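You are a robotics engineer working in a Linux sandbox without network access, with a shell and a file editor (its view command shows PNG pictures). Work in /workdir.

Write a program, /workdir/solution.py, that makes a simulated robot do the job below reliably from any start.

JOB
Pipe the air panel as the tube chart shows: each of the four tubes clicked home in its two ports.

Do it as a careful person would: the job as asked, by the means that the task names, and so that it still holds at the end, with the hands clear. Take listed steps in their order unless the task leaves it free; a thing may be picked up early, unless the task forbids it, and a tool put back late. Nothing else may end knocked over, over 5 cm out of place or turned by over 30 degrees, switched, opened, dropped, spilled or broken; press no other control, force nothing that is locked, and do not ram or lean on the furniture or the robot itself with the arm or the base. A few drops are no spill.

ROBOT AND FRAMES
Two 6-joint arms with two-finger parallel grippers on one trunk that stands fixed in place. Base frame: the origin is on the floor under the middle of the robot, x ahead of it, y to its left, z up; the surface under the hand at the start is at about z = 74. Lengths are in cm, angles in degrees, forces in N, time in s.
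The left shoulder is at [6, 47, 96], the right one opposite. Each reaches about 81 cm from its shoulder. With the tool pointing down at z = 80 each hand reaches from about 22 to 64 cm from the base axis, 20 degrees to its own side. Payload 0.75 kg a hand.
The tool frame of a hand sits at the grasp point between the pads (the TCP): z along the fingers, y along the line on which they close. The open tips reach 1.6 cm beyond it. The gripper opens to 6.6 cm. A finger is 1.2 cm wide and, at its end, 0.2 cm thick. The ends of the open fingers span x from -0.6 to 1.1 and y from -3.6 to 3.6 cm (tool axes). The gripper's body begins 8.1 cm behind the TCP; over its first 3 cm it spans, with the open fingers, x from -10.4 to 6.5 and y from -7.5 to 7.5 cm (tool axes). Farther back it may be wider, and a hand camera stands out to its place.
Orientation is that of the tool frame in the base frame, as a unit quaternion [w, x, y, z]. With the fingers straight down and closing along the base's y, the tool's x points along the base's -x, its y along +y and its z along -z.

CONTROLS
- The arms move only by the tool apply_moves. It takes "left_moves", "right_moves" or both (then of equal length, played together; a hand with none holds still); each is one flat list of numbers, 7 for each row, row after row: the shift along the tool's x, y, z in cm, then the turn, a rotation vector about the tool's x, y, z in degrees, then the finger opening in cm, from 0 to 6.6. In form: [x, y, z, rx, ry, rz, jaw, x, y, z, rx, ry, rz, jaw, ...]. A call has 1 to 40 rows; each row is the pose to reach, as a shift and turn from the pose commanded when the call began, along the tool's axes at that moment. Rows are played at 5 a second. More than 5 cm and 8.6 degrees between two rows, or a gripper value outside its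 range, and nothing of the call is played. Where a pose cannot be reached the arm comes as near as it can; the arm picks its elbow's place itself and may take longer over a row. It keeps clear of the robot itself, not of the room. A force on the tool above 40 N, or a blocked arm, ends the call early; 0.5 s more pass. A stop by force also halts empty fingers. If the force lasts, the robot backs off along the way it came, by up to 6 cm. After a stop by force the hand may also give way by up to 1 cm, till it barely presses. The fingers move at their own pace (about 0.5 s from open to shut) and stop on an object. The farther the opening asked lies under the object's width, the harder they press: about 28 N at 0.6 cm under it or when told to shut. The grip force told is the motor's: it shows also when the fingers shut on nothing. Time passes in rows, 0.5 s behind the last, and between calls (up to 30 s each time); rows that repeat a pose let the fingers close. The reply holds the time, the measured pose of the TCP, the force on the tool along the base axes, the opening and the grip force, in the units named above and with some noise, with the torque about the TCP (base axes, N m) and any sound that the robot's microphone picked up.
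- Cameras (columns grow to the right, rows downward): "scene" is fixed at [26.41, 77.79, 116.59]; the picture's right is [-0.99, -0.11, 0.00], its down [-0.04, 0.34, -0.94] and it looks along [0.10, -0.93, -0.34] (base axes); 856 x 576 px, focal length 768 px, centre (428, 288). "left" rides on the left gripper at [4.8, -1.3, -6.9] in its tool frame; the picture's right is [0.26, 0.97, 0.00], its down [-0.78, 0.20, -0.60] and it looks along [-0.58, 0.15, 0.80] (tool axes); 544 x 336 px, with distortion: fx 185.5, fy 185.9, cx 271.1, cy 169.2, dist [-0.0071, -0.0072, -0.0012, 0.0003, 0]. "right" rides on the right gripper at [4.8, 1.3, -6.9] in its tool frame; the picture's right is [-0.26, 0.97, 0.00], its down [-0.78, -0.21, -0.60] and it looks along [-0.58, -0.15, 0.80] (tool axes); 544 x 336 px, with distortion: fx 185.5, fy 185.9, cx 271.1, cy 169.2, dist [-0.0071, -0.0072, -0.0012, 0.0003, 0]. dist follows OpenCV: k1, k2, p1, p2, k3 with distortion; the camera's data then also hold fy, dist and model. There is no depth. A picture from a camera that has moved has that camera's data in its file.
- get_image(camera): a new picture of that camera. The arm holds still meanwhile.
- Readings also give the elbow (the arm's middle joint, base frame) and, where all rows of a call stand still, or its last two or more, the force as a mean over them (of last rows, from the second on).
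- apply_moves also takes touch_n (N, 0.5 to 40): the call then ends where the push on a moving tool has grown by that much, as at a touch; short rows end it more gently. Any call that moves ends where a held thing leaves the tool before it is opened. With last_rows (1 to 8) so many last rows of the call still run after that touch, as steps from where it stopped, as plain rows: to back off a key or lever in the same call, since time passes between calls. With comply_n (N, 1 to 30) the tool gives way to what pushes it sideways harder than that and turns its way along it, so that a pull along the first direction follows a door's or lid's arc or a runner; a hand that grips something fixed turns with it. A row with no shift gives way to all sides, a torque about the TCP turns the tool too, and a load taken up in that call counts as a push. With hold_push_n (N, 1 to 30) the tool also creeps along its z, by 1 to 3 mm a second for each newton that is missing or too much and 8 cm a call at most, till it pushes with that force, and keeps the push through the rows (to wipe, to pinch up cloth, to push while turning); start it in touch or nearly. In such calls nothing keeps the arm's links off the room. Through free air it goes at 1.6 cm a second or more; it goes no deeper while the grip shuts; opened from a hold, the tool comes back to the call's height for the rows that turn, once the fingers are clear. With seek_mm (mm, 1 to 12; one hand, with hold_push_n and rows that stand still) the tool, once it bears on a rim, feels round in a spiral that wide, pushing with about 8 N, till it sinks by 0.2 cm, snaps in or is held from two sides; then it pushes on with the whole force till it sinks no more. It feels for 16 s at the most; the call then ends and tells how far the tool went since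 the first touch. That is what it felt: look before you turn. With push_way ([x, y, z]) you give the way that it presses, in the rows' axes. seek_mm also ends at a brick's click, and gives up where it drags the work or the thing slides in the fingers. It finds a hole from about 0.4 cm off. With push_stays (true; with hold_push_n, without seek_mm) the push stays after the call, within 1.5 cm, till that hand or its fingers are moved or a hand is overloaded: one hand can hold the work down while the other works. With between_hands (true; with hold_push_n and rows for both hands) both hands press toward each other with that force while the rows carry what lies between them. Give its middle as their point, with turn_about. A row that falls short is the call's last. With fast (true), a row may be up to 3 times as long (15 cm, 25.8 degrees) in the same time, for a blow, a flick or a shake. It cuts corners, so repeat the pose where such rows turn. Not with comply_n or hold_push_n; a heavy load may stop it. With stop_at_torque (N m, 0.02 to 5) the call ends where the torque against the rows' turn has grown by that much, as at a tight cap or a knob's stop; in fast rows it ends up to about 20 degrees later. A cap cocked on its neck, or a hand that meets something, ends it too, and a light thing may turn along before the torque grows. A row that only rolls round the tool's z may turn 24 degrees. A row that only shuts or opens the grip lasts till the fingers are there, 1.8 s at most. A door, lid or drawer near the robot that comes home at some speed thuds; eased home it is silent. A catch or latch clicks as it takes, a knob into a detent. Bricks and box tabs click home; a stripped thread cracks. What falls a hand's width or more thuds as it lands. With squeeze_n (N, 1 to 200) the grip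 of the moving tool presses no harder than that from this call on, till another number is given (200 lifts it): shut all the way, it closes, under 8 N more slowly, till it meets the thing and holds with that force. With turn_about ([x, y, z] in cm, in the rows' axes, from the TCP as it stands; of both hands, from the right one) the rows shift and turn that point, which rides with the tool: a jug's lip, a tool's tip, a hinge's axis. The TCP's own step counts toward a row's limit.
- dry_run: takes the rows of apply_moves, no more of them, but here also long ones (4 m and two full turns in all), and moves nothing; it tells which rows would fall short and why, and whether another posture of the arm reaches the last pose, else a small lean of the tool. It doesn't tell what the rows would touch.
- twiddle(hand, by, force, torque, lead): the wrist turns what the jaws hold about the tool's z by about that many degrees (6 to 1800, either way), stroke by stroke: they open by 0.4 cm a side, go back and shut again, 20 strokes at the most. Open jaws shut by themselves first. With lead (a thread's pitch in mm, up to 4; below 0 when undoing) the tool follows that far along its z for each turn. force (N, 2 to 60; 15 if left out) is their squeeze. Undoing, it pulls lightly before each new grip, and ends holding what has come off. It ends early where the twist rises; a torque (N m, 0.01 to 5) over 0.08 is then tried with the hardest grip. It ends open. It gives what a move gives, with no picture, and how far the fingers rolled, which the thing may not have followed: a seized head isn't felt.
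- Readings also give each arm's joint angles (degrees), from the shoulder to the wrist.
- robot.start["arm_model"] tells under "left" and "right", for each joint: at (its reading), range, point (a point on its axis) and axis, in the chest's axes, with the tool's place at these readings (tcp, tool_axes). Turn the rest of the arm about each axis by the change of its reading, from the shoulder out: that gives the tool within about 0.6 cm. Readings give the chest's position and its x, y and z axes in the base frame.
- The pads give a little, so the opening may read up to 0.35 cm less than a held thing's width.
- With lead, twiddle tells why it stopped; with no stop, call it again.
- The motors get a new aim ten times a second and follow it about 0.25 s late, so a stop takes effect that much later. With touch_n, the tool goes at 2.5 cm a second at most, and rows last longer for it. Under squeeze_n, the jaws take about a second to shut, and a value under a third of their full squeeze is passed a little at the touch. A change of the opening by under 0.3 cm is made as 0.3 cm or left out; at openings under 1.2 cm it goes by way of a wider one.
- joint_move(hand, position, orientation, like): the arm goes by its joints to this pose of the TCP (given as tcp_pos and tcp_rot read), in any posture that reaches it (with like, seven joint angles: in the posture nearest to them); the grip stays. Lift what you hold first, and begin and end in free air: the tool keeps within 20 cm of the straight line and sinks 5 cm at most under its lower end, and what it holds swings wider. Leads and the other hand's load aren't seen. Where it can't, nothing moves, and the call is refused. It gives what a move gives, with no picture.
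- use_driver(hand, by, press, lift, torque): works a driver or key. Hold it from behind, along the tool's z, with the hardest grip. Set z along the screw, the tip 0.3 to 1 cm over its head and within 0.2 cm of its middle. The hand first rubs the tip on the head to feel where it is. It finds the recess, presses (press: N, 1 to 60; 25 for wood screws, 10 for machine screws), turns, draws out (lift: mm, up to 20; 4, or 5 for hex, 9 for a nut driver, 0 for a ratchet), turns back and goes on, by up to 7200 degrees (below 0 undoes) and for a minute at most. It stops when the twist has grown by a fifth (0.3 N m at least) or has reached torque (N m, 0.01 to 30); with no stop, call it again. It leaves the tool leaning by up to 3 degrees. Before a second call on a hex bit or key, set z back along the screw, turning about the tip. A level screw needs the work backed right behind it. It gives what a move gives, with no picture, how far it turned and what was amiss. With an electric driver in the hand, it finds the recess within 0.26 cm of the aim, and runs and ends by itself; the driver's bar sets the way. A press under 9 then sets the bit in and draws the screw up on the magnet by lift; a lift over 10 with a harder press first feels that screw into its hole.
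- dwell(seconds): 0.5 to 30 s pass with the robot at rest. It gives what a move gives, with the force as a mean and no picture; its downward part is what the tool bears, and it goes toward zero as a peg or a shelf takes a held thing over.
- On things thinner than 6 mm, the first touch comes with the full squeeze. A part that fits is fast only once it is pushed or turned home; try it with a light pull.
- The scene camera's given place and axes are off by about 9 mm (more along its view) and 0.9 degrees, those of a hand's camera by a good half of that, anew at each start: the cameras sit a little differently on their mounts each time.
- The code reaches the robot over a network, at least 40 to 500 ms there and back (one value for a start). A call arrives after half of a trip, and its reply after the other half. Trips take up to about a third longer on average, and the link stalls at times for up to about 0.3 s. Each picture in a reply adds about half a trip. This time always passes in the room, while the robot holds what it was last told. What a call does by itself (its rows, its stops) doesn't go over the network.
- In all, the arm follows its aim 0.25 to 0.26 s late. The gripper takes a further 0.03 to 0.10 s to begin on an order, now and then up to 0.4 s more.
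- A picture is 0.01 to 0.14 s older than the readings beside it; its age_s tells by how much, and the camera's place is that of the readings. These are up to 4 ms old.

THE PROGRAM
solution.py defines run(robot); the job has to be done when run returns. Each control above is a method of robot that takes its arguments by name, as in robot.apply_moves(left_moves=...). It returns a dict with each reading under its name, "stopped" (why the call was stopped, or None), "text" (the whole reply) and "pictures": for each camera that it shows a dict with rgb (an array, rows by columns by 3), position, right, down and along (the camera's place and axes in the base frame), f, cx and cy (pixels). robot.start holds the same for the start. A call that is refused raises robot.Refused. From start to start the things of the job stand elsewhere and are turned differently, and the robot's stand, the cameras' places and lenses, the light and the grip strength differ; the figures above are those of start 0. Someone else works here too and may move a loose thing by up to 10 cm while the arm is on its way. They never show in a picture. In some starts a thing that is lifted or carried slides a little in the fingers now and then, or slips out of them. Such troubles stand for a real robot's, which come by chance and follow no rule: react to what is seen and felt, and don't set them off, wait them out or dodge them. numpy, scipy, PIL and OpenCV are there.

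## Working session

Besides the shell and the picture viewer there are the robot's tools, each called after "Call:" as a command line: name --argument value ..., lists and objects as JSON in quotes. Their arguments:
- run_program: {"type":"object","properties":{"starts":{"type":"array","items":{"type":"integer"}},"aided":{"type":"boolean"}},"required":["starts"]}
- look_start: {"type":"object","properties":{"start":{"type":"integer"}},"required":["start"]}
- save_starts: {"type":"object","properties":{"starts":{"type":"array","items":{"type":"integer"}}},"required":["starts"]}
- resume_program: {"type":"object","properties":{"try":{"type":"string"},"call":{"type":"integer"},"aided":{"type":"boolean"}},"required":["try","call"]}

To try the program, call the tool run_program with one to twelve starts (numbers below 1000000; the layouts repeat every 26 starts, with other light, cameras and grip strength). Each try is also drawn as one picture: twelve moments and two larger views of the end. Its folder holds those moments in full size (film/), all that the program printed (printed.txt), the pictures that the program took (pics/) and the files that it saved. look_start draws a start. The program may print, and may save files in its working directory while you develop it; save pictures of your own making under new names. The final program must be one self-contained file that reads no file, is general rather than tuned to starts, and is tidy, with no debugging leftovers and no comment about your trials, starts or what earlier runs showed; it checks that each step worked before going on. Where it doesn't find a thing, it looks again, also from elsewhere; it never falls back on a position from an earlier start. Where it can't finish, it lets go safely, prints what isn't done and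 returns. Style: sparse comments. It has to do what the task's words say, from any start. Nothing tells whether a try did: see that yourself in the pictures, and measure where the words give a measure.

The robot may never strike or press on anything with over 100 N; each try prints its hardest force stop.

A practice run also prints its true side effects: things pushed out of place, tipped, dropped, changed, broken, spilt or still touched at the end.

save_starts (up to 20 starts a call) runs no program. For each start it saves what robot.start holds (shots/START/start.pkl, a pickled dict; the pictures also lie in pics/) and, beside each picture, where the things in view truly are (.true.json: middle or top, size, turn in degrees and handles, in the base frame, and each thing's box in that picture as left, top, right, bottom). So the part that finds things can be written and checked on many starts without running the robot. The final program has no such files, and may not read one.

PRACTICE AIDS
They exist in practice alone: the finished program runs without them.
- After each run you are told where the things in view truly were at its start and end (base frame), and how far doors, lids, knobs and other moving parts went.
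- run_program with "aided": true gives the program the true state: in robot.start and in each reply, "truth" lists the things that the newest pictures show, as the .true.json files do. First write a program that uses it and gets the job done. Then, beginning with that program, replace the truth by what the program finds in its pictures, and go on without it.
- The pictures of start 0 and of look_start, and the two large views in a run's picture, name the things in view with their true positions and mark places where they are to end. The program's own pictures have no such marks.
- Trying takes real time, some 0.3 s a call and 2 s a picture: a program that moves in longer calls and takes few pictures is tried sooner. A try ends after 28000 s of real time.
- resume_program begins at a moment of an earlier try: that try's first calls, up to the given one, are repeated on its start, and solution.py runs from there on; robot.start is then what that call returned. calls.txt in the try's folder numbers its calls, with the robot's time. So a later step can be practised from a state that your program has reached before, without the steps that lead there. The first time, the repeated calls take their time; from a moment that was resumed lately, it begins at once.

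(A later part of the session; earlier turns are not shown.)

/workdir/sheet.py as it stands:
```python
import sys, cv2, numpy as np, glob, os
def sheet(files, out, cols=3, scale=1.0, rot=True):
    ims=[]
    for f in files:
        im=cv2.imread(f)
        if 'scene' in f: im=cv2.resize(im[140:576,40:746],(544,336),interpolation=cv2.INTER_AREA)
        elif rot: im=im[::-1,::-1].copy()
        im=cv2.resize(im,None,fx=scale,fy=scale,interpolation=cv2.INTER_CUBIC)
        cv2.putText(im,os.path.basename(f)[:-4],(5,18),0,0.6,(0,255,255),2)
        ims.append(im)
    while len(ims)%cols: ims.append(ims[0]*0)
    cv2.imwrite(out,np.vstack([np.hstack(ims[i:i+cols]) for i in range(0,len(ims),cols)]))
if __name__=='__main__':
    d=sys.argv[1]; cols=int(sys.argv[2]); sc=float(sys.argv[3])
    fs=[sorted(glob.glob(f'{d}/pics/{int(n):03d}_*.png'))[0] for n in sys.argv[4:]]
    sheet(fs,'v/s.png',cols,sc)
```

Call:
run_program --starts '[267,268,107,115,120,116,145,110,112,143,160,132]' --aided true

```text
start 267: the program ran to its end; ended at 831 s after 485 calls; force stops 0; side effects: none; picture: runs/026_start267/film.png
truly, at the start (base frame, cm): blue air tube middle [39.1, -11.2, 74.6]; blue tube plug middle [31.3, 2.9, 74.8], turned -133.0 degrees; blue tube plug middle [43.9, -26.8, 74.8], turned 16.0 degrees; yellow air tube middle [26.6, -11.4, 74.4]; yellow tube plug middle [24.2, 4.8, 74.7], turned 15.0 degrees; yellow tube plug middle [28.4, -27.7, 74.7], turned 15.0 degrees; red air tube middle [37.6, 4.1, 74.4]; red tube plug middle [36.9, 20.4, 74.7], turned 14.0 degrees; red tube plug middle [38.3, -12.3, 74.7], turned 2.0 degrees; green air tube middle [30.4, 0.7, 74.4]; green tube plug middle [29.8, 17.1, 74.7], turned 140.0 degrees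; green tube plug middle [30.5, -15.7, 74.7], turned 10.0 degrees; cylinder barrel middle [50.0, -44.5, 78.8], turned -90.0 degrees; stepped seal middle [38.5, -44.5, 74.5], turned -90.0 degrees; magnet ring middle [28.5, -44.5, 74.4], turned -90.0 degrees; service box middle [40.5, 47.5, 75.8], turned -90.0 degrees
truly, at the end (base frame, cm): blue air tube middle [51.0, 9.8, 88.0]; blue tube plug middle [47.3, 2.0, 80.2], turned -133.0 degrees; blue tube plug middle [55.7, 16.0, 80.2], turned 139.0 degrees; yellow air tube middle [47.3, 11.5, 88.7]; yellow tube plug middle [47.3, 16.0, 80.2], turned -94.0 degrees; yellow tube plug middle [47.3, 6.5, 80.2], turned 23.0 degrees; red air tube middle [51.7, -2.5, 88.7]; red tube plug middle [47.3, -2.5, 80.2], turned -177.0 degrees; red tube plug middle [55.7, -3.0, 80.2], turned 38.0 degrees; green air tube middle [51.9, -11.5, 88.6]; green tube plug middle [47.3, -7.0, 80.2], turned -165.0 degrees; green tube plug middle [55.7, -16.0, 80.2], turned 14.0 degrees; magnet ring middle [28.5, -44.5, 74.4], turned -90.0 degrees; stepped seal middle [38.5, -44.5, 74.5], turned -90.0 degrees; cylinder barrel middle [50.0, -44.5, 78.8], turned -90.0 degrees; service box middle [40.5, 47.5, 75.8], turned -90.0 degrees
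blue tube: the plug cannot be taken this way
All four tubes are clicked home.

start 268: the program ran to its end; ended at 1122 s after 661 calls; force stops 0; side effects: none; picture: runs/026_start268/film.png
truly, at the start (base frame, cm): blue air tube middle [34.8, 16.6, 74.4]; blue tube plug middle [34.0, 33.0, 74.7], turned 16.0 degrees; blue tube plug middle [35.4, 0.3, 74.7], turned 16.0 degrees; yellow air tube middle [27.0, 17.6, 74.4]; yellow tube plug middle [28.7, 34.0, 74.7], turned 1.0 degrees; yellow tube plug middle [24.8, 1.4, 74.7], turned -10.0 degrees; red air tube middle [40.0, 9.2, 76.2]; red tube plug middle [36.0, 21.7, 74.7], turned -7.0 degrees; red tube plug middle [51.7, 8.8, 76.8], turned -84.0 degrees; green air tube middle [38.7, 1.0, 74.9]; green tube plug middle [28.0, 8.7, 74.9], turned -95.0 degrees; green tube plug middle [38.2, -13.2, 74.8], turned -20.0 degrees; magnet ring middle [28.5, -34.5, 74.4], turned -90.0 degrees; stepped seal middle [38.5, -34.5, 74.5], turned -90.0 degrees; cylinder barrel middle [50.0, -34.5, 78.8], turned -90.0 degrees
truly, at the end (base frame, cm): blue air tube middle [50.6, 19.5, 88.1]; blue tube plug middle [55.7, 26.0, 80.2], turned -15.0 degrees; blue tube plug middle [47.3, 12.0, 80.2], turned 168.0 degrees; yellow air tube middle [47.4, 21.3, 88.7]; yellow tube plug middle [47.3, 26.0, 80.2], turned -152.0 degrees; yellow tube plug middle [47.3, 16.5, 80.2], turned -63.0 degrees; red air tube middle [51.8, 7.5, 88.7]; red tube plug middle [47.3, 7.5, 80.2], turned -156.0 degrees; red tube plug middle [55.7, 7.0, 80.2], turned 4.0 degrees; green air tube middle [51.5, -1.4, 88.6]; green tube plug middle [55.7, -6.0, 80.2], turned 79.0 degrees; green tube plug middle [47.3,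 3.0, 80.2], turned 171.0 degrees; magnet ring middle [28.5, -34.5, 74.4], turned -90.0 degrees; stepped seal middle [38.5, -34.5, 74.5], turned -90.0 degrees; cylinder barrel middle [50.0, -34.5, 78.8], turned -90.0 degrees
blue tube: the plug has slid in the fingers
All four tubes are clicked home.

start 107: the program ran to its end; ended at 1087 s after 637 calls; force stops 0; side effects: none; picture: runs/026_start107/film.png
truly, at the start (base frame, cm): blue air tube middle [33.8, 8.7, 74.7]; blue tube plug middle [34.8, 25.0, 74.7], turned -4.0 degrees; blue tube plug middle [32.5, -7.7, 74.8], turned 88.0 degrees; yellow air tube middle [25.2, -1.4, 74.4]; yellow tube plug middle [25.7, 15.0, 74.7], turned 4.0 degrees; yellow tube plug middle [24.0, -17.8, 74.7], turned 5.0 degrees; red air tube middle [38.5, -11.7, 74.4]; red tube plug middle [39.8, 4.6, 74.7], turned 2.0 degrees; red tube plug middle [37.1, -28.1, 74.7], turned -1.0 degrees; green air tube middle [34.1, -2.2, 74.4]; green tube plug middle [31.8, 14.1, 74.7], turned -173.0 degrees; green tube plug middle [36.5, -18.4, 74.7], turned 11.0 degrees; service box middle [40.5, 47.5, 75.8], turned -90.0 degrees; tube chart middle [72.7, -6.8, 87.3], turned -93.0 degrees; magnet ring middle [28.5, -44.5, 74.4], turned -90.0 degrees; stepped seal middle [38.5, -44.5, 74.5], turned -90.0 degrees
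truly, at the end (base frame, cm): blue air tube middle [52.0, 9.2, 88.1]; blue tube plug middle [55.7, 16.0, 80.2], turned -161.0 degrees; blue tube plug middle [47.3, 2.0, 80.2], turned 19.0 degrees; yellow air tube middle [47.2, 11.6, 88.7]; yellow tube plug middle [47.3, 6.5, 80.2], turned -113.0 degrees; yellow tube plug middle [47.3, 16.0, 80.2], turned 68.0 degrees; red air tube middle [51.8, -2.8, 88.7]; red tube plug middle [47.3, -2.5, 80.2], turned -161.0 degrees; red tube plug middle [55.7, -3.0, 80.2], turned -10.0 degrees; green air tube middle [51.9, -12.0, 88.7]; green tube plug middle [47.3, -7.0, 80.2], turned 154.0 degrees; green tube plug middle [55.7, -16.0, 80.2], turned 47.0 degrees; magnet ring middle [28.5, -44.5, 74.4], turned -90.0 degrees; stepped seal middle [38.5, -44.5, 74.5], turned -90.0 degrees; cylinder barrel middle [50.0, -44.5, 78.8], turned -90.0 degrees; service box middle [40.5, 47.5, 75.8], turned -90.0 degrees
red tube: the plug has slid in the fingers
green tube: the plug has slid in the fingers
Not done: the red plug in PUSH

start 115: the program ran to its end; ended at 1090 s after 634 calls; force stops 0; side effects: none; picture: runs/026_start115/film.png
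truly, at the start (base frame, cm): blue air tube middle [41.6, 7.3, 76.9]; blue tube plug middle [38.5, 21.2, 74.7], turned -10.0 degrees; blue tube plug middle [53.1, 0.0, 75.8], turned -118.0 degrees; yellow air tube middle [28.3, 2.0, 74.7]; yellow tube plug middle [23.7, 17.3, 74.7], turned 4.0 degrees; yellow tube plug middle [38.3, -10.4, 74.8], turned -134.0 degrees; red air tube middle [35.1, 1.0, 74.4]; red tube plug middle [35.2, 17.4, 74.7], turned -5.0 degrees; red tube plug middle [35.8, -15.3, 74.7], turned 4.0 degrees; green air tube middle [27.3, -6.1, 74.4]; green tube plug middle [30.1, 10.1, 74.7], turned 144.0 degrees; green tube plug middle [24.0, -22.2, 74.7], turned 60.0 degrees; magnet ring middle [28.5, -44.5, 74.4], turned -90.0 degrees; stepped seal middle [38.5, -44.5, 74.5], turned -90.0 degrees; service box middle [40.5, 47.5, 75.8], turned -90.0 degrees; cylinder barrel middle [50.0, -44.5, 78.8], turned -90.0 degrees
truly, at the end (base frame, cm): blue air tube middle [52.8, 8.3, 87.9]; blue tube plug middle [47.3, 2.0, 80.2], turned 74.0 degrees; blue tube plug middle [55.7, 16.0, 80.2], turned 3.0 degrees; yellow air tube middle [46.9, 12.1, 88.6]; yellow tube plug middle [47.3, 6.5, 80.2], turned -104.0 degrees; yellow tube plug middle [47.3, 16.1, 80.2], turned 180.0 degrees; red air tube middle [51.7, -2.6, 88.7]; red tube plug middle [47.3, -2.5, 80.2], turned -179.0 degrees; red tube plug middle [55.7, -3.0, 80.2], turned 9.0 degrees; green air tube middle [52.0, -11.9, 88.4]; green tube plug middle [55.7, -16.0, 80.2], turned 110.0 degrees; green tube plug middle [47.3, -7.0, 80.2], turned 22.0 degrees; magnet ring middle [28.5, -44.5, 74.4], turned -90.0 degrees; stepped seal middle [38.5, -44.5, 74.5], turned -90.0 degrees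; cylinder barrel middle [50.0, -44.5, 78.8], turned -90.0 degrees; service box middle [40.5, 47.5, 75.8], turned -90.0 degrees
blue tube: the plug has slid in the fingers
green tube: the plug has slid in the fingers
All four tubes are clicked home.

start 120: the program ran to its end; ended at 1007 s after 511 calls; force stops 0; side effects: none; picture: runs/026_start120/film.png
truly, at the start (base frame, cm): blue air tube middle [37.0, 15.4, 74.4]; blue tube plug middle [34.7, 31.6, 74.7], turned 16.0 degrees; blue tube plug middle [39.3, -0.9, 74.7], turned 16.0 degrees; yellow air tube middle [28.4, 8.1, 74.4]; yellow tube plug middle [27.5, 24.5, 74.7], turned 9.0 degrees; yellow tube plug middle [28.7, -8.3, 74.7], turned 9.0 degrees; red air tube middle [42.9, 4.3, 74.4]; red tube plug middle [43.3, 20.7, 74.7], turned 5.0 degrees; red tube plug middle [42.5, -12.0, 74.7], turned 2.0 degrees; green air tube middle [33.6, 1.1, 74.4]; green tube plug middle [35.5, 17.4, 74.7], turned 35.0 degrees; green tube plug middle [31.0, -15.1, 74.7], turned 3.0 degrees; magnet ring middle [33.5, -34.5, 74.4], turned -90.0 degrees; stepped seal middle [43.5, -34.5, 74.5], turned -90.0 degrees
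truly, at the end (base frame, cm): blue air tube middle [56.9, 19.1, 88.2]; blue tube plug middle [60.7, 26.0, 80.2], turned 135.0 degrees; blue tube plug middle [52.3, 12.0, 80.2], turned 29.0 degrees; yellow air tube middle [52.1, 21.4, 88.7]; yellow tube plug middle [52.3, 16.5, 80.2], turned -44.0 degrees; yellow tube plug middle [52.3, 26.0, 80.2], turned 44.0 degrees; red air tube middle [56.9, 7.1, 88.8]; red tube plug middle [60.7, 7.0, 80.2], turned 109.0 degrees; red tube plug middle [52.3, 7.5, 80.2], turned 35.0 degrees; green air tube middle [56.7, -1.6, 88.6]; green tube plug middle [52.3, 3.0, 80.2], turned -163.0 degrees; green tube plug middle [60.7, -6.0, 80.2], turned 3.0 degrees; magnet ring middle [33.5, -34.5, 74.4], turned -90.0 degrees; stepped seal middle [43.5, -34.5, 74.5], turned -90.0 degrees; cylinder barrel middle [55.0, -34.5, 78.8], turned -90.0 degrees
All four tubes are clicked home.

start 116: the program ran to its end; ended at 795 s after 444 calls; force stops 0; side effects: none; picture: runs/026_start116/film.png
truly, at the start (base frame, cm): blue air tube middle [34.9, -12.2, 74.4]; blue tube plug middle [36.5, 4.1, 74.7], turned 2.0 degrees; blue tube plug middle [33.2, -28.5, 74.7], turned 2.0 degrees; yellow air tube middle [27.2, -2.2, 74.4]; yellow tube plug middle [27.0, 14.2, 74.7], turned 7.0 degrees; yellow tube plug middle [26.8, -18.6, 74.7], turned 7.0 degrees; red air tube middle [38.3, 3.7, 74.4]; red tube plug middle [40.0, 20.0, 74.7], turned 0.0 degrees; red tube plug middle [36.5, -12.6, 74.7], turned -2.0 degrees; green air tube middle [34.4, -3.0, 74.4]; green tube plug middle [36.0, 13.3, 74.7], turned 30.0 degrees; green tube plug middle [32.3, -19.3, 74.7], turned 4.0 degrees; cylinder barrel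 middle [50.0, -49.5, 78.8], turned -90.0 degrees; stepped seal middle [38.5, -49.5, 74.5], turned -90.0 degrees; magnet ring middle [28.5, -49.5, 74.4], turned -90.0 degrees; service box middle [40.5, 42.5, 75.8], turned -90.0 degrees
truly, at the end (base frame, cm): blue air tube middle [51.9, 3.9, 88.1]; blue tube plug middle [55.7, 11.0, 80.2], turned 140.0 degrees; blue tube plug middle [47.3, -3.0, 80.2], turned -22.0 degrees; yellow air tube middle [47.9, 6.0, 88.8]; yellow tube plug middle [47.3, 11.0, 80.2], turned 107.0 degrees; yellow tube plug middle [47.3, 1.5, 80.2], turned 15.0 degrees; red air tube middle [51.5, -7.9, 88.9]; red tube plug middle [47.3, -7.5, 80.2], turned 99.0 degrees; red tube plug middle [55.7, -8.0, 80.2], turned 152.0 degrees; green air tube middle [52.0, -16.4, 88.6]; green tube plug middle [47.3, -12.0, 80.2], turned 155.0 degrees; green tube plug middle [55.7, -21.0, 80.2], turned 26.0 degrees; magnet ring middle [28.5, -49.5, 74.4], turned -90.0 degrees; stepped seal middle [38.5, -49.5, 74.5], turned -90.0 degrees; service box middle [40.5, 42.5, 75.8], turned -90.0 degrees; cylinder barrel middle [50.0, -49.5, 78.8], turned -90.0 degrees
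All four tubes are clicked home.

start 145: the program ran to its end; ended at 1210 s after 770 calls; force stops 9, the hardest at 63 N; side effects: none; picture: runs/026_start145/film.png
truly, at the start (base frame, cm): blue air tube middle [35.1, 4.3, 74.4]; blue tube plug middle [35.5, 20.7, 74.7], turned 6.0 degrees; blue tube plug middle [34.6, -12.1, 74.7], turned 6.0 degrees; yellow air tube middle [29.4, 19.3, 74.4]; yellow tube plug middle [32.2, 35.4, 74.7], turned -3.0 degrees; yellow tube plug middle [25.9, 3.2, 74.7], turned -4.0 degrees; red air tube middle [38.5, 15.4, 74.4]; red tube plug middle [37.1, 31.7, 74.7], turned 11.0 degrees; red tube plug middle [39.9, -0.9, 74.7], turned 9.0 degrees; green air tube middle [30.6, 7.7, 74.5]; green tube plug middle [29.2, 24.1, 74.8], turned 94.0 degrees; green tube plug middle [31.1, -8.7, 74.7], turned 10.0 degrees; stepped seal middle [38.5, -34.5, 74.5], turned -90.0 degrees; cylinder barrel middle [50.0, -34.5, 78.8], turned -90.0 degrees; magnet ring middle [28.5, -34.5, 74.4], turned -90.0 degrees; tube chart middle [72.6, 12.4, 87.3], turned -85.0 degrees
truly, at the end (base frame, cm): blue air tube middle [51.9, 19.1, 88.1]; blue tube plug middle [55.7, 26.0, 80.2], turned 179.0 degrees; blue tube plug middle [47.3, 12.0, 80.2], turned -20.0 degrees; yellow air tube middle [47.8, 21.1, 88.8]; yellow tube plug middle [47.3, 26.0, 80.2], turned 125.0 degrees; yellow tube plug middle [47.3, 16.5, 80.2], turned -5.0 degrees; red air tube middle [51.7, 7.5, 88.8]; red tube plug middle [47.3, 7.5, 80.2], turned 157.0 degrees; red tube plug middle [55.7, 7.0, 80.2], turned 81.0 degrees; green air tube middle [51.5, 2.5, 82.6]; green tube plug middle [55.7, -6.0, 80.4], turned -89.0 degrees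; green tube plug middle [52.7, 1.3, 75.3], turned 10.0 degrees; magnet ring middle [28.5, -34.5, 74.4], turned -90.0 degrees; stepped seal middle [38.5, -34.5, 74.5], turned -90.0 degrees; cylinder barrel middle [50.0, -34.5, 78.8], turned -90.0 degrees
green tube: the plug cannot be taken this way
green tube: the plug is not where it was
Not done: the green plug in B

start 110: the program ran to its end; ended at 1022 s after 533 calls; force stops 0; side effects: none; picture: runs/026_start110/film.png
truly, at the start (base frame, cm): blue air tube middle [36.7, 0.7, 74.4]; blue tube plug middle [36.7, 17.1, 74.7], turned -2.0 degrees; blue tube plug middle [35.5, -15.7, 74.7], turned -7.0 degrees; yellow air tube middle [31.9, 16.7, 74.4]; yellow tube plug middle [30.7, 33.1, 74.7], turned 6.0 degrees; yellow tube plug middle [32.5, 0.3, 74.7], turned 7.0 degrees; red air tube middle [45.7, -0.2, 74.4]; red tube plug middle [45.7, 16.2, 74.7], turned 6.0 degrees; red tube plug middle [45.5, -16.6, 74.7], turned 3.0 degrees; green air tube middle [38.3, 15.9, 74.6]; green tube plug middle [41.1, 32.1, 74.8], turned -7.0 degrees; green tube plug middle [34.7, -0.1, 74.7], turned 165.0 degrees; magnet ring middle [33.5, -34.5, 74.4], turned -90.0 degrees; stepped seal middle [43.5, -34.5, 74.5], turned -90.0 degrees; cylinder barrel middle [55.0, -34.5, 78.8], turned -90.0 degrees
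truly, at the end (base frame, cm): blue air tube middle [57.0, 19.1, 88.1]; blue tube plug middle [60.7, 26.0, 80.2], turned 154.0 degrees; blue tube plug middle [52.3, 12.0, 80.2], turned 27.0 degrees; yellow air tube middle [51.9, 21.3, 88.7]; yellow tube plug middle [52.3, 26.0, 80.2], turned -150.0 degrees; yellow tube plug middle [52.3, 16.5, 80.2], turned -108.0 degrees; red air tube middle [56.8, 7.0, 88.8]; red tube plug middle [60.7, 7.0, 80.2], turned 105.0 degrees; red tube plug middle [52.3, 7.5, 80.2], turned 25.0 degrees; green air tube middle [56.9, -1.5, 88.6]; green tube plug middle [52.3, 3.0, 80.2], turned 156.0 degrees; green tube plug middle [60.7, -6.0, 80.2], turned 25.0 degrees; magnet ring middle [33.5, -34.5, 74.4], turned -90.0 degrees; stepped seal middle [43.5, -34.5, 74.5], turned -90.0 degrees; cylinder barrel middle [55.0, -34.5, 78.8], turned -90.0 degrees
blue tube: the plug has slid in the fingers
All four tubes are clicked home.

start 112: the program ran to its end; ended at 921 s after 550 calls; force stops 0; side effects: none; picture: runs/026_start112/film.png
truly, at the start (base frame, cm): blue air tube middle [34.8, 16.6, 74.4]; blue tube plug middle [34.0, 33.0, 74.7], turned 16.0 degrees; blue tube plug middle [35.4, 0.3, 74.7], turned 16.0 degrees; yellow air tube middle [27.0, 17.6, 74.4]; yellow tube plug middle [28.7, 34.0, 74.7], turned 1.0 degrees; yellow tube plug middle [24.8, 1.4, 74.7], turned -10.0 degrees; red air tube middle [40.0, 9.2, 76.2]; red tube plug middle [36.0, 21.7, 74.7], turned -7.0 degrees; red tube plug middle [51.7, 8.8, 76.8], turned -84.0 degrees; green air tube middle [38.7, 1.0, 74.9]; green tube plug middle [28.0, 8.7, 74.9], turned -95.0 degrees; green tube plug middle [38.2, -13.2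, 74.8], turned -20.0 degrees; service box middle [40.5, 57.5, 75.8], turned -90.0 degrees; stepped seal middle [38.5, -34.5, 74.5], turned -90.0 degrees; cylinder barrel middle [50.0, -34.5, 78.8], turned -90.0 degrees; magnet ring middle [28.5, -34.5, 74.4], turned -90.0 degrees
truly, at the end (base frame, cm): blue air tube middle [51.3, 19.4, 88.1]; blue tube plug middle [47.3, 12.0, 80.2], turned -152.0 degrees; blue tube plug middle [55.7, 26.0, 80.2], turned 50.0 degrees; yellow air tube middle [47.4, 21.3, 88.7]; yellow tube plug middle [47.3, 26.0, 80.2], turned -140.0 degrees; yellow tube plug middle [47.3, 16.5, 80.2], turned -45.0 degrees; red air tube middle [51.7, 6.7, 88.7]; red tube plug middle [55.7, 7.0, 80.2], turned 54.0 degrees; red tube plug middle [47.3, 7.5, 80.2], turned 48.0 degrees; green air tube middle [51.9, -1.5, 88.6]; green tube plug middle [55.7, -6.0, 80.2], turned 176.0 degrees; green tube plug middle [47.3, 3.0, 80.2], turned 23.0 degrees; magnet ring middle [28.5, -34.5, 74.4], turned -90.0 degrees; stepped seal middle [38.5, -34.5, 74.5], turned -90.0 degrees; cylinder barrel middle [50.0, -34.5, 78.8], turned -90.0 degrees
red tube: the plug has slid in the fingers
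All four tubes are clicked home.

start 143: the program ran to its end; ended at 1059 s after 570 calls; force stops 0; side effects: none; picture: runs/026_start143/film.png
truly, at the start (base frame, cm): blue air tube middle [39.0, 3.9, 74.4]; blue tube plug middle [40.7, 20.2, 74.7], turned -11.0 degrees; blue tube plug middle [38.6, -12.5, 74.7], turned -7.0 degrees; yellow air tube middle [29.1, 11.2, 74.4]; yellow tube plug middle [28.7, 27.6, 74.7], turned 8.0 degrees; yellow tube plug middle [28.8, -5.2, 74.7], turned 8.0 degrees; red air tube middle [45.7, -0.3, 74.4]; red tube plug middle [44.5, 16.1, 74.7], turned 10.0 degrees; red tube plug middle [46.9, -16.6, 74.7], turned 8.0 degrees; green air tube middle [37.0, 16.3, 74.4]; green tube plug middle [40.8, 32.3, 74.7], turned 49.0 degrees; green tube plug middle [32.8, 0.4, 74.7], turned 42.0 degrees; magnet ring middle [33.5, -34.5, 74.4], turned -90.0 degrees; stepped seal middle [43.5, -34.5, 74.5], turned -90.0 degrees; cylinder barrel middle [55.0, -34.5, 78.8], turned -90.0 degrees
truly, at the end (base frame, cm): blue air tube middle [56.7, 19.0, 88.2]; blue tube plug middle [60.7, 26.0, 80.2], turned 109.0 degrees; blue tube plug middle [52.3, 12.0, 80.2], turned 30.0 degrees; yellow air tube middle [52.2, 21.7, 88.7]; yellow tube plug middle [52.3, 16.5, 80.2], turned -124.0 degrees; yellow tube plug middle [52.3, 26.0, 80.2], turned 46.0 degrees; red air tube middle [56.4, 7.4, 88.9]; red tube plug middle [60.7, 7.0, 80.2], turned 18.0 degrees; red tube plug middle [52.3, 7.5, 80.2], turned 70.0 degrees; green air tube middle [56.8, -1.5, 88.6]; green tube plug middle [52.3, 3.0, 80.2], turned 176.0 degrees; green tube plug middle [60.7, -6.0, 80.2], turned 1.0 degrees; magnet ring middle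 [33.5, -34.5, 74.4], turned -90.0 degrees; stepped seal middle [43.5, -34.5, 74.5], turned -90.0 degrees; cylinder barrel middle [55.0, -34.5, 78.8], turned -90.0 degrees
yellow tube: the plug has slid in the fingers
All four tubes are clicked home.

start 160: the program ran to its end; ended at 732 s after 423 calls; force stops 0; side effects: none; picture: runs/026_start160/film.png
truly, at the start (base frame, cm): blue air tube middle [31.4, 5.3, 74.4]; blue tube plug middle [29.4, 21.5, 74.7], turned 7.0 degrees; blue tube plug middle [33.2, -11.0, 74.7], turned 4.0 degrees; yellow air tube middle [25.4, 5.6, 74.4]; yellow tube plug middle [24.3, 22.0, 74.7], turned 10.0 degrees; yellow tube plug middle [25.9, -10.8, 74.7], turned 10.0 degrees; red air tube middle [36.4, -7.5, 74.4]; red tube plug middle [37.9, 8.8, 74.7], turned 1.0 degrees; red tube plug middle [34.9, -23.8, 74.7], turned -2.0 degrees; green air tube middle [27.4, -11.6, 74.4]; green tube plug middle [27.7, 4.7, 74.7], turned 8.0 degrees; green tube plug middle [24.6, -27.7, 74.7], turned -11.0 degrees; magnet ring middle [28.5, -44.5, 74.4], turned -90.0 degrees
truly, at the end (base frame, cm): blue air tube middle [51.7, 9.1, 88.1]; blue tube plug middle [55.7, 16.0, 80.2], turned -149.0 degrees; blue tube plug middle [47.3, 2.0, 80.2], turned -26.0 degrees; yellow air tube middle [47.6, 10.8, 88.6]; yellow tube plug middle [47.3, 6.5, 80.2], turned -123.0 degrees; yellow tube plug middle [47.3, 16.0, 80.2], turned -22.0 degrees; red air tube middle [51.9, -2.9, 88.7]; red tube plug middle [55.7, -3.0, 80.2], turned 167.0 degrees; red tube plug middle [47.3, -2.5, 80.2], turned -22.0 degrees; green air tube middle [52.0, -11.4, 88.7]; green tube plug middle [47.3, -7.0, 80.2], turned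 149.0 degrees; green tube plug middle [55.7, -16.0, 80.2], turned 68.0 degrees; magnet ring middle [28.5, -44.5, 74.4], turned -90.0 degrees; stepped seal middle [38.5, -44.5, 74.5], turned -90.0 degrees; cylinder barrel middle [50.0, -44.5, 78.8], turned -90.0 degrees; service box middle [40.5, 47.5, 75.8], turned -90.0 degrees
All four tubes are clicked home.

start 132: the program ran to its end; ended at 867 s after 483 calls; force stops 0; side effects: none; picture: runs/026_start132/film.png
truly, at the start (base frame, cm): blue air tube middle [35.4, -17.8, 74.7]; blue tube plug middle [35.2, -1.4, 74.8], turned 87.0 degrees; blue tube plug middle [36.6, -34.1, 74.7], turned 3.0 degrees; yellow air tube middle [33.0, -0.8, 74.4]; yellow tube plug middle [33.8, 15.6, 74.7], turned 3.0 degrees; yellow tube plug middle [31.5, -17.1, 74.7], turned 0.0 degrees; red air tube middle [35.9, -8.2, 74.4]; red tube plug middle [40.0, 7.7, 74.8], turned 168.0 degrees; red tube plug middle [31.3, -23.9, 74.8], turned -15.0 degrees; green air tube middle [52.9, 3.9, 77.0]; green tube plug middle [40.2, -4.9, 75.3], turned -63.0 degrees; green tube plug middle [66.2, 13.0, 74.8], turned 128.0 degrees; stepped seal middle [38.5, -49.5, 74.5], turned -90.0 degrees; cylinder barrel middle [50.0, -49.5, 78.8], turned -90.0 degrees; magnet ring middle [28.5, -49.5, 74.4], turned -90.0 degrees; service box middle [40.5, 42.5, 75.8], turned -90.0 degrees
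truly, at the end (base frame, cm): blue air tube middle [51.8, 4.3, 88.1]; blue tube plug middle [55.7, 11.0, 80.2], turned -162.0 degrees; blue tube plug middle [47.3, -3.0, 80.2], turned 25.0 degrees; yellow air tube middle [47.6, 6.2, 88.7]; yellow tube plug middle [47.3, 1.5, 80.2], turned -164.0 degrees; yellow tube plug middle [47.3, 11.0, 80.2], turned 35.0 degrees; red air tube middle [51.7, -7.8, 88.7]; red tube plug middle [47.3, -7.5, 80.2], turned -158.0 degrees; red tube plug middle [55.7, -8.0, 80.2], turned -7.0 degrees; green air tube middle [51.8, -17.0, 88.6]; green tube plug middle [47.3, -12.0, 80.2], turned -157.0 degrees; green tube plug middle [55.7, -21.0, 80.2], turned 2.0 degrees; magnet ring middle [28.5, -49.5, 74.4], turned -90.0 degrees; stepped seal middle [38.5, -49.5, 74.5], turned -90.0 degrees; service box middle [40.5, 42.5, 75.8], turned -90.0 degrees; cylinder barrel middle [50.0, -49.5, 78.8], turned -90.0 degrees
All four tubes are clicked home.
```

```bash
cd /workdir; echo "## 107"; grep -E '====|!!!!|lay |heard|stands|heights|init|panel' runs/026_start107/notes.txt | cut -c1-170 | tail -42; echo "## 145"; grep -E '====|!!!!|lay |heard|heights|found green|insert|init' runs/026_start145/notes.txt | cut -c1-200 | tail -64
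```

```text
## 107
 44 p11  93s   stands [0.05 -0.01 0.03] [-0.05 -0.01 -1.00] 0.68
 54 p14 104s ==== pipe right red [40.27 -22.83 75.49] 52 [0.31 0.32 -0.89] PUSH 1.76 0
 66 p17 126s !!!! trouble the plug has slid in the fingers
 66 p17 126s lay [31.93 -14.45 77.89] [-0.65 -0.57 -0.50]
 90 p24 151s ==== pipe right red [31.72 -15.79 75.38] 52 [0.38 0.07 -0.92] PUSH 1.68 0
127 p34 223s   stands [0.01 -0.06 0.65] [0.02 0.08 -1.00] 0.81
132 p34 236s     ['heard: snap']
135 p35 240s   stands [-0.02 0.00 0.04] [0.03 0.07 -1.00] 0.82
145 p38 252s ==== pipe left blue [32.11 -6.50 74.76] 52 [0.00 0.00 -1.00] P 2.31 0
182 p48 330s   stands [-0.09 -0.07 0.62] [0.08 0.05 -1.00] 0.87
187 p48 342s     ['heard: snap']
190 p49 347s   stands [-0.16 -0.02 -0.16] [0.09 0.02 -1.00] 0.79
200 p52 357s ==== pipe left blue [41.74 13.73 75.13] 90 [0.27 -0.02 -0.96] None 10.06 0
213 p55 379s lay [28.52 9.09 76.30] [-0.94 0.34 0.00]
228 p59 395s ==== pipe left blue [25.66 10.39 76.18] 52 [0.68 0.26 -0.69] AIR 5.22 0
261 p69 457s   stands [-0.07 0.13 0.81] [0.05 -0.09 -0.99] 0.77
267 p69 473s     ['heard: snap']
270 p70 477s   stands [-0.15 0.25 -0.07] [0.03 -0.02 -1.00] 0.73
280 p73 489s ==== pipe right green [31.16 13.56 74.76] 52 [0.00 0.00 -1.00] B 2.02 0
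297 p78 526s !!!! trouble the plug has slid in the fingers
300 p79 530s lay [33.59 6.17 76.85] [0.17 0.99 -0.00]
325 p86 566s ==== pipe right green [33.75 6.18 74.76] 60 [0.00 0.00 -1.00] B 1.80 0
358 p96 633s   stands [0.02 -0.08 0.63] [0.01 0.03 -1.00] 0.82
363 p96 646s     ['heard: snap']
366 p97 650s   stands [-0.14 -0.03 0.05] [0.03 0.01 -1.00] 0.68
376 p100 662s ==== pipe right green [31.60 -19.58 75.14] 52 [0.22 -0.01 -0.98] PULL 1.43 0
409 p110 723s   stands [0.01 -0.09 0.71] [0.03 0.10 -0.99] 0.80
417 p110 742s     ['heard: snap']
420 p111 746s   stands [-0.12 -0.14 0.11] [0.05 0.06 -1.00] 0.68
430 p114 759s ==== pipe left yellow [25.96 -16.77 74.76] 52 [0.00 0.00 -1.00] PEDAL 1.67 0
465 p124 828s   stands [-0.02 -0.02 0.64] [0.03 0.01 -1.00] 0.88
470 p124 842s     ['heard: snap']
473 p125 846s   stands [-0.05 -0.01 0.08] [0.05 0.02 -1.00] 0.74
483 p128 856s ==== pipe left yellow [27.41 23.25 75.55] 52 [0.45 0.14 -0.88] X 2.17 0
519 p138 920s   stands [-0.05 -0.10 0.63] [0.06 0.06 -1.00] 0.85
526 p138 939s     ['heard: snap']
529 p139 943s   stands [-0.06 0.02 0.07] [0.06 0.01 -1.00] 0.77
552 p148 968s !!!! trouble gone PUSH
552 p148 968s   heights {'A': np.float64(81.07691011736772), 'P': np.float64(80.71058712934831), 'AIR': np.float64(80.83957418567867), 'B': np.float64(81.15629983652248),
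624 p178 1073s !!!! trouble overlook out of reach
625 p178 1075s !!!! trouble overlook out of reach
626 p178 1076s !!!! trouble overlook out of reach
## 145
340 p90 583s     ['heard: snap', 'stops so far: 9, the hardest at 63 N']
352 p94 599s found green ([52.19 0.73 75.96] [0.36 0.80 -0.47] 0.33)
353 p94 599s ==== pipe left blue [36.56 27.88 75.31] 52 [0.38 -0.03 -0.93] AIR 1.11 0
365 p97 617s insert AIR -55
388 p102 665s     ['heard: snap', 'stops so far: 9, the hardest at 63 N']
400 p106 682s found green ([52.24 0.81 75.85] [0.32 0.86 -0.40] 0.35)
408 p109 689s found green ([52.48 1.82 75.55] [-0.15 -0.97 0.18] 0.60)
416 p112 698s found green ([52.17 0.66 75.72] [-0.07 -0.99 0.09] 0.37)
424 p115 712s found green ([52.20 1.72 75.83] [0.30 -0.81 -0.49] 0.95)
432 p118 727s found green ([52.39 1.52 75.56] [-0.20 -0.95 0.25] 0.67)
435 p118 733s !!!! trouble overlook out of reach
436 p118 735s !!!! trouble overlook out of reach
437 p118 736s !!!! trouble overlook out of reach
441 p121 738s found green ([52.37 1.63 75.50] [-0.19 -0.96 0.18] 0.34)
442 p121 738s ==== pipe left yellow [31.87 34.26 74.76] 52 [0.00 0.00 -1.00] PEDAL 21.89 0
454 p124 762s insert PEDAL -55
479 p129 815s     ['heard: snap', 'stops so far: 9, the hardest at 63 N']
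491 p133 832s found green ([51.97 0.36 75.87] [0.30 0.87 -0.39] 0.33)
492 p133 832s ==== pipe left yellow [34.20 10.03 75.16] 68 [0.34 0.09 -0.94] X 2.69 0
504 p136 850s insert X -15
530 p141 906s     ['heard: snap', 'stops so far: 9, the hardest at 63 N']
542 p145 921s found green ([52.04 0.61 75.92] [0.34 0.85 -0.41] 0.35)
550 p148 929s found green ([52.20 1.05 76.03] [-0.04 -1.00 0.05] 0.32)
557 p151 936s found green ([52.29 1.56 75.72] [-0.10 -0.99 0.05] 0.67)
564 p154 948s found green ([52.42 1.60 75.52] [-0.17 -0.96 0.24] 0.70)
571 p157 960s found green ([52.52 1.35 75.38] [0.27 -0.85 -0.46] 0.47)
573 p157 965s !!!! trouble overlook out of reach
574 p157 967s !!!! trouble overlook out of reach
575 p157 968s !!!! trouble overlook out of reach
579 p160 970s found green
586 p163 976s found green ([52.35 1.35 75.74] [0.42 0.75 -0.52] 0.39)
587 p163 976s ==== pipe right green [52.35 1.35 75.74] 58 [0.50 -0.67 -0.55] None 16.33 5.50
596 p166 995s !!!! trouble the plug cannot be taken this way
613 p172 1011s found green ([52.25 0.64 75.61] [0.05 -0.99 -0.13] 0.31)
620 p175 1019s found green ([52.45 1.47 75.65] [0.33 -0.81 -0.49] 0.78)
627 p178 1026s found green ([52.22 1.53 75.97] [0.30 -0.85 -0.44] 0.64)
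634 p181 1038s found green ([52.39 1.53 75.70] [-0.21 -0.94 0.26] 0.83)
641 p184 1050s found green ([52.40 1.41 75.53] [-0.06 -0.99 0.11] 0.61)
643 p184 1055s !!!! trouble overlook out of reach
644 p184 1057s !!!! trouble overlook out of reach
645 p184 1058s !!!! trouble overlook out of reach
649 p187 1060s found green ([52.48 1.45 75.21] [0.03 -1.00 -0.08] 0.28)
656 p190 1066s found green ([52.38 1.39 75.62] [0.36 0.80 -0.48] 0.44)
658 p190 1066s ==== pipe right green [52.38 1.39 75.62] 40 [0.28 -0.59 -0.76] None 19.97 5.50
667 p193 1085s !!!! trouble the plug is not where it was
684 p199 1104s found green
691 p202 1108s found green
698 p205 1115s found green
705 p208 1127s found green ([52.47 1.45 75.66] [-0.19 -0.96 0.20] 0.51)
712 p211 1139s found green
714 p211 1144s !!!! trouble overlook out of reach
715 p211 1145s !!!! trouble overlook out of reach
716 p211 1147s !!!! trouble overlook out of reach
720 p214 1148s found green
727 p217 1155s found green
734 p220 1161s found green ([52.39 1.64 75.66] [0.27 -0.87 -0.42] 0.28)
741 p223 1169s found green ([52.30 1.54 75.81] [0.29 -0.87 -0.40] 0.63)
748 p226 1181s found green ([52.39 1.46 75.77] [-0.20 -0.96 0.20] 0.85)
755 p229 1193s found green
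757 p229 1198s !!!! trouble overlook out of reach
758 p229 1200s !!!! trouble overlook out of reach
759 p229 1201s !!!! trouble overlook out of reach
763 p232 1202s found green
770 p235 1209s found green
```

View /workdir/runs/026_start145/film.png

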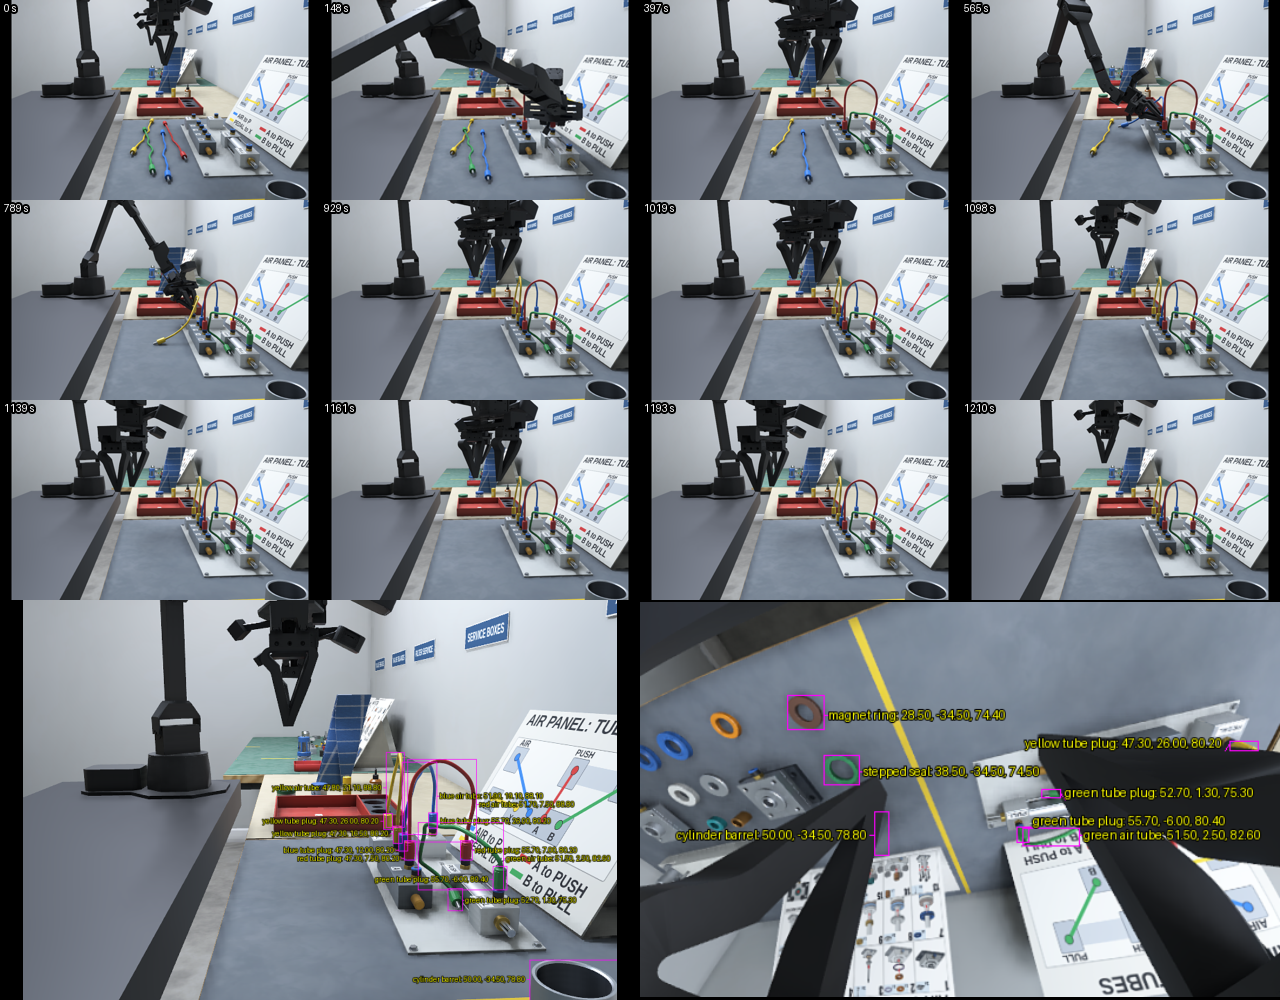

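```bash
cd /workdir && awk '$1>=100 && $1<=300' runs/026_start145/notes.txt | grep -vE '    at |    in |found (blue|yellow)|seat|look' | cut -c1-210 | head -120
```

```text
100 p25 189s   path [1.03 1.03 1.42 1.42 9.83 9.89] 28
103 p25 196s   path [0.27 0.27] 9
108 p28 199s found green ([30.79 -8.38 74.76] [0.08 -1.00 0.00] 1.85) ([29.17 22.77 74.76] [-0.05 1.00 -0.00] 1.26)
108 p28 199s prio {'green': 0, 'blue': 0, 'yellow': 40} {'green': 0, 'blue': 0, 'yellow': 40} {('yellow', 'green'): 2}
109 p28 199s ==== pipe left green [30.79 -8.38 74.76] 60 [0.00 0.00 -1.00] B 1.96 0
109 p28 199s   path [0.33] 11
111 p28 206s   path [0.75 0.78] 25
114 p29 212s   plug [30.68 -8.39 74.86] [0.03 -1.00 0.00] 0.94 off [-1.84 0.67 2.92] [-0.21 0.57 -2.79]
116 p30 214s   plug [30.68 -8.36 74.89] [0.04 -1.00 0.00] 0.94 off [0.16 -0.06 -0.20] [-0.34 0.17 0.16]
117 p30 217s   down [-0.07 0.06 0.40]
118 p30 220s   down [0.17 -0.28 0.17] [-0.40 0.70 1.00]
119 p30 221s   grip 1.36
121 p31 223s   held [-0.10 0.03 1.17] 57.18 [71] free [-0.10 0.03 1.17] 57.27 0.76 1.36
121 p31 223s       est-truth rad/tan/z [-0.10 -0.16 -0.02] tilt 87.03 89
121 p31 223s insert B -20
121 p31 223s   path [2.93 2.94 2.96 2.96 2.97 2.97] 47
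126 p33 234s   held [-0.08 0.03 1.19] 60.32 [71, 28] free [-0.08 0.02 1.11] 58.39 0.85 1.36
126 p33 234s       est-truth rad/tan/z [0.03 0.04 -0.04] tilt 3.56 3
126 p33 234s   tip [-0.37 0.12 2.24] tilt 3.56
129 p35 238s   held [-0.07 0.02 1.17] 59.60 [66, 30] free [-0.06 0.02 1.10] 58.42 0.77 1.36
129 p35 238s       est-truth rad/tan/z [0.03 -0.01 0.02] tilt 0.58 0
129 p35 238s   tip [-0.05 -0.07 1.20] tilt 0.58
129 p35 238s   spot 0.00 0.00
132 p35 245s    peck [0.01 -0.00 -0.21] [-1.20 2.20 3.00]
138 p37 256s   held [-0.11 0.02 1.20] 59.47 [70, 32] free [-0.08 0.01 1.11] 59.29 0.81 1.36
138 p37 256s       est-truth rad/tan/z [0.03 0.07 0.04] tilt 1.11 2
138 p37 256s   in [0.06 -0.06 -0.78] 1.11
142 p38 264s   stands [-0.03 0.13 0.64] [-0.07 -0.02 -1.00] 0.76
142 p38 264s   heel [0.18 -0.08 0.49]
143 p38 266s   heel [0.22 0.06 0.29]
144 p38 268s   heel [0.04 0.08 -0.13]
147 p38 275s   press 10 [-0.08 0.26 0.78] [2.20 -3.90 3.50] 0.54
148 p38 278s   press 17 [-0.09 0.05 0.18] [0.00 -0.60 11.40] 0.56
149 p38 281s     ['heard: snap']
149 p38 281s   press 22 [-0.05 0.15 -0.32] [-1.50 -0.10 17.10] 0.56
152 p39 284s   stands [-0.15 0.09 0.07] [0.11 -0.04 -0.99] 0.68
153 p39 286s   path [0.63 0.66 0.69 0.72 0.72 0.72] 21
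156 p39 292s   path [0.33 0.33] 11
161 p42 295s found green ([33.41 18.43 75.31] [-0.86 0.29 -0.41] 1.82)
161 p42 295s prio {'green': 0, 'blue': 20, 'yellow': 35} {'green': 0, 'blue': 20, 'yellow': 35} {('blue', 'green'): 2}
162 p42 295s ==== pipe left green [33.41 18.43 75.31] 52 [0.39 -0.13 -0.91] PULL 8.01 0
162 p42 295s   path [0.33] 11
164 p42 301s   path [0.30 0.36] 10
167 p43 303s   plug [33.52 18.39 75.36] [-0.88 0.22 -0.42] 0.74 off [-1.97 0.36 3.07] [-1.31 0.65 3.72]
169 p44 306s   plug [33.51 18.37 75.29] [-0.88 0.22 -0.42] 0.80 off [0.28 0.10 0.65] [0.36 0.75 -0.05]
170 p44 309s   down [-0.11 0.09 0.55]
171 p44 310s   down [-0.02 0.12 0.00] [-2.90 3.10 1.70]
172 p44 312s   grip 1.36
174 p45 314s   held [0.38 0.03 0.94] 51.89 [88] free [0.37 0.05 0.98] 50.56 0.81 1.36
174 p45 314s       est-truth rad/tan/z [0.02 -0.12 0.01] tilt 65.30 65
174 p45 314s insert PULL -25
174 p45 314s   path [0.90 0.94 0.96 1.02 1.29 1.71] 30
178 p47 322s   held [0.37 0.03 1.05] 52.62 [54, 29] free [0.38 0.03 0.96] 50.06 0.70 1.36
178 p47 322s       est-truth rad/tan/z [0.13 0.09 -0.00] tilt 2.04 1
178 p47 322s   tip [-0.06 -0.15 2.08] tilt 2.04
181 p49 325s   held [0.38 0.04 1.04] 53.44 [56, 29] free [0.38 0.04 0.95] 49.98 0.77 1.36
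181 p49 325s       est-truth rad/tan/z [0.08 0.01 -0.03] tilt 0.39 1
181 p49 325s   tip [0.06 -0.28 1.15] tilt 0.39
181 p49 325s   spot 0.00 0.00
185 p49 334s    peck [0.06 0.09 -0.16] [0.10 -0.90 5.20]
191 p51 345s   held [0.35 0.04 1.06] 52.10 [58, 27] free [0.39 0.03 0.91] 52.19 0.79 1.36
191 p51 345s       est-truth rad/tan/z [0.06 0.08 -0.04] tilt 0.14 1
191 p51 345s   in [0.09 0.01 -0.86] 0.14
195 p52 352s   stands [-0.08 0.07 0.63] [0.08 -0.05 -1.00] 0.67
195 p52 352s   heel [-0.05 -0.29 0.49]
196 p52 354s   heel [0.07 -0.00 0.15]
199 p52 362s   press 10 [-0.24 0.24 0.24] [0.80 -3.30 4.20] 0.56
200 p52 364s     ['heard: snap']
200 p52 364s   press 17 [-0.12 0.11 -0.35] [1.10 -3.10 15.60] 0.56
203 p53 369s   stands [-0.29 0.12 0.11] [-0.00 -0.01 -1.00] 0.69
204 p53 371s   path [2.04 2.08 2.48 2.69 5.03 5.06] 17
206 p53 372s     ['stops so far: 1, the hardest at 40 N', 'stopped in row 5 (left hand): the force on the tool passed its limit at 40 N (the readings are from after the stop); the commanded pose is now the meas
207 p53 373s     ['stops so far: 2, the hardest at 63 N', 'stopped in row 3 (left hand): the force on the tool passed its limit at 63 N (the readings are from after the stop); the commanded pose is now the meas
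207 p53 373s !!!! trouble withdraw stopped in row 3 (left hand): the force on the tool passed its limit at 63 N (the readings are from after the stop); the commanded pose is now the measured one
207 p53 373s   path [2.77 2.86 3.19 3.19 4.95 4.98] 16
209 p53 375s     ['stops so far: 3, the hardest at 63 N', 'stopped in row 4 (left hand): the force on the tool passed its limit at 40 N (the readings are from after the stop); the commanded pose is now the meas
210 p53 376s     ['stops so far: 4, the hardest at 63 N', 'stopped in row 3 (left hand): the force on the tool passed its limit at 52 N (the readings are from after the stop); the commanded pose is now the meas
210 p53 376s !!!! trouble withdraw stopped in row 3 (left hand): the force on the tool passed its limit at 52 N (the readings are from after the stop); the commanded pose is now the measured one
210 p53 376s   path [3.20 3.28 3.55 3.61 4.47 4.50] 16
212 p53 377s     ['stops so far: 5, the hardest at 63 N', 'stopped in row 4 (left hand): the force on the tool passed its limit at 40 N (the readings are from after the stop); the commanded pose is now the meas
213 p53 379s     ['stops so far: 6, the hardest at 63 N', 'stopped in row 3 (left hand): the force on the tool passed its limit at 50 N (the readings are from after the stop); the commanded pose is now the meas
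213 p53 379s !!!! trouble withdraw stopped in row 3 (left hand): the force on the tool passed its limit at 50 N (the readings are from after the stop); the commanded pose is now the measured one
214 p53 380s restate ['stops so far: 6, the hardest at 63 N'] [0.12 -0.29 -0.27]
214 p53 380s   path [0.30 0.30] 10
216 p53 382s     ['stops so far: 6, the hardest at 63 N']
219 p56 382s   path [5.03 5.11 5.18 5.21 6.06 6.09] 17
221 p56 385s     ['stops so far: 7, the hardest at 63 N', 'stopped in row 4 (left hand): the force on the tool passed its limit at 40 N (the readings are from after the stop); the commanded pose is now the meas
222 p56 386s     ['stops so far: 8, the hardest at 63 N', 'stopped in row 3 (left hand): the force on the tool passed its limit at 62 N (the readings are from after the stop); the commanded pose is now the meas
222 p56 386s !!!! trouble withdraw stopped in row 3 (left hand): the force on the tool passed its limit at 62 N (the readings are from after the stop); the commanded pose is now the measured one
222 p56 386s   path [6.43 6.43 6.49 6.53 6.73 6.76] 17
224 p56 388s     ['stops so far: 9, the hardest at 63 N', 'stopped in row 4 (left hand): the force on the tool passed its limit at 40 N (the readings are from after the stop); the commanded pose is now the meas
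225 p56 389s     ['heard: pop', 'stops so far: 9, the hardest at 63 N']
225 p56 389s   path [0.42 0.48 0.54 0.57 0.57 0.57] 14
227 p56 393s     ['heard: thud, thud', 'stops so far: 9, the hardest at 63 N']
228 p56 394s     ['stops so far: 9, the hardest at 63 N']
229 p56 394s restate ['stops so far: 9, the hardest at 63 N'] [-0.26 0.06 -0.38]
229 p56 394s   path [0.30 0.30] 10
231 p56 397s     ['stops so far: 9, the hardest at 63 N']
234 p59 397s   path [0.39 0.39] 13
236 p59 401s     ['stops so far: 9, the hardest at 63 N']
236 p59 401s   path [0.33 0.33] 11
238 p59 404s     ['stops so far: 9, the hardest at 63 N']
241 p62 404s !!!! trouble gone B
241 p62 404s   heights {'A': np.float64(80.96147234498771), 'PUSH': np.float64(80.96797053360264), 'PULL': np.float64(81.09416473674938)} 0
241 p62 404s found green ([52.31 1.54 75.81] [0.30 -0.84 -0.46] 0.89)
241 p62 404s prio {'green': 0, 'blue': 20, 'yellow': 35} {'green': 0, 'blue': 20, 'yellow': 35} {}
242 p62 404s   path [0.39 0.39] 13
244 p62 411s     ['stops so far: 9, the hardest at 63 N']
244 p62 411s   path [0.36 0.36] 12
246 p62 414s     ['stops so far: 9, the hardest at 63 N']
249 p65 414s found green ([52.33 1.39 75.73] [-0.19 -0.94 0.27] 1.95)
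249 p65 414s prio {'green': 0, 'blue': 20, 'yellow': 35} {'green': 0, 'blue': 20, 'yellow': 35} {}
250 p65 414s   path [0.39 0.39] 13
252 p65 422s     ['stops so far: 9, the hardest at 63 N']
252 p65 422s   path [0.36 0.36] 12
254 p65 425s     ['stops so far: 9, the hardest at 63 N']
257 p68 425s found green ([52.37 1.45 75.80] [-0.12 -0.99 0.11] 1.92)
257 p68 425s prio {'green': 0, 'blue': 20, 'yellow': 35} {'green': 0, 'blue': 20, 'yellow': 35} {}
258 p68 425s   path [0.69 0.69] 23
260 p68 434s     ['stops so far: 9, the hardest at 63 N']
```

```bash
cd /workdir && cat ps.py | head -20; python3 ps.py 026_start145 3 0.75 47 51 53 54 55 57
```

```text
# ps.py run cols scale p-numbers...  (p numbers as in notes)
import sys,glob
from sheet import sheet
d='runs/'+sys.argv[1]
F=sorted((f for f in glob.glob(f'{d}/pics/*.png') if not f.split('/')[-1].startswith('000_')),key=lambda f:int(f.split('/')[-1].split('_')[0]))
sheet([F[int(n)-1] for n in sys.argv[4:]],'v/s.png',int(sys.argv[2]),float(sys.argv[3]))
```

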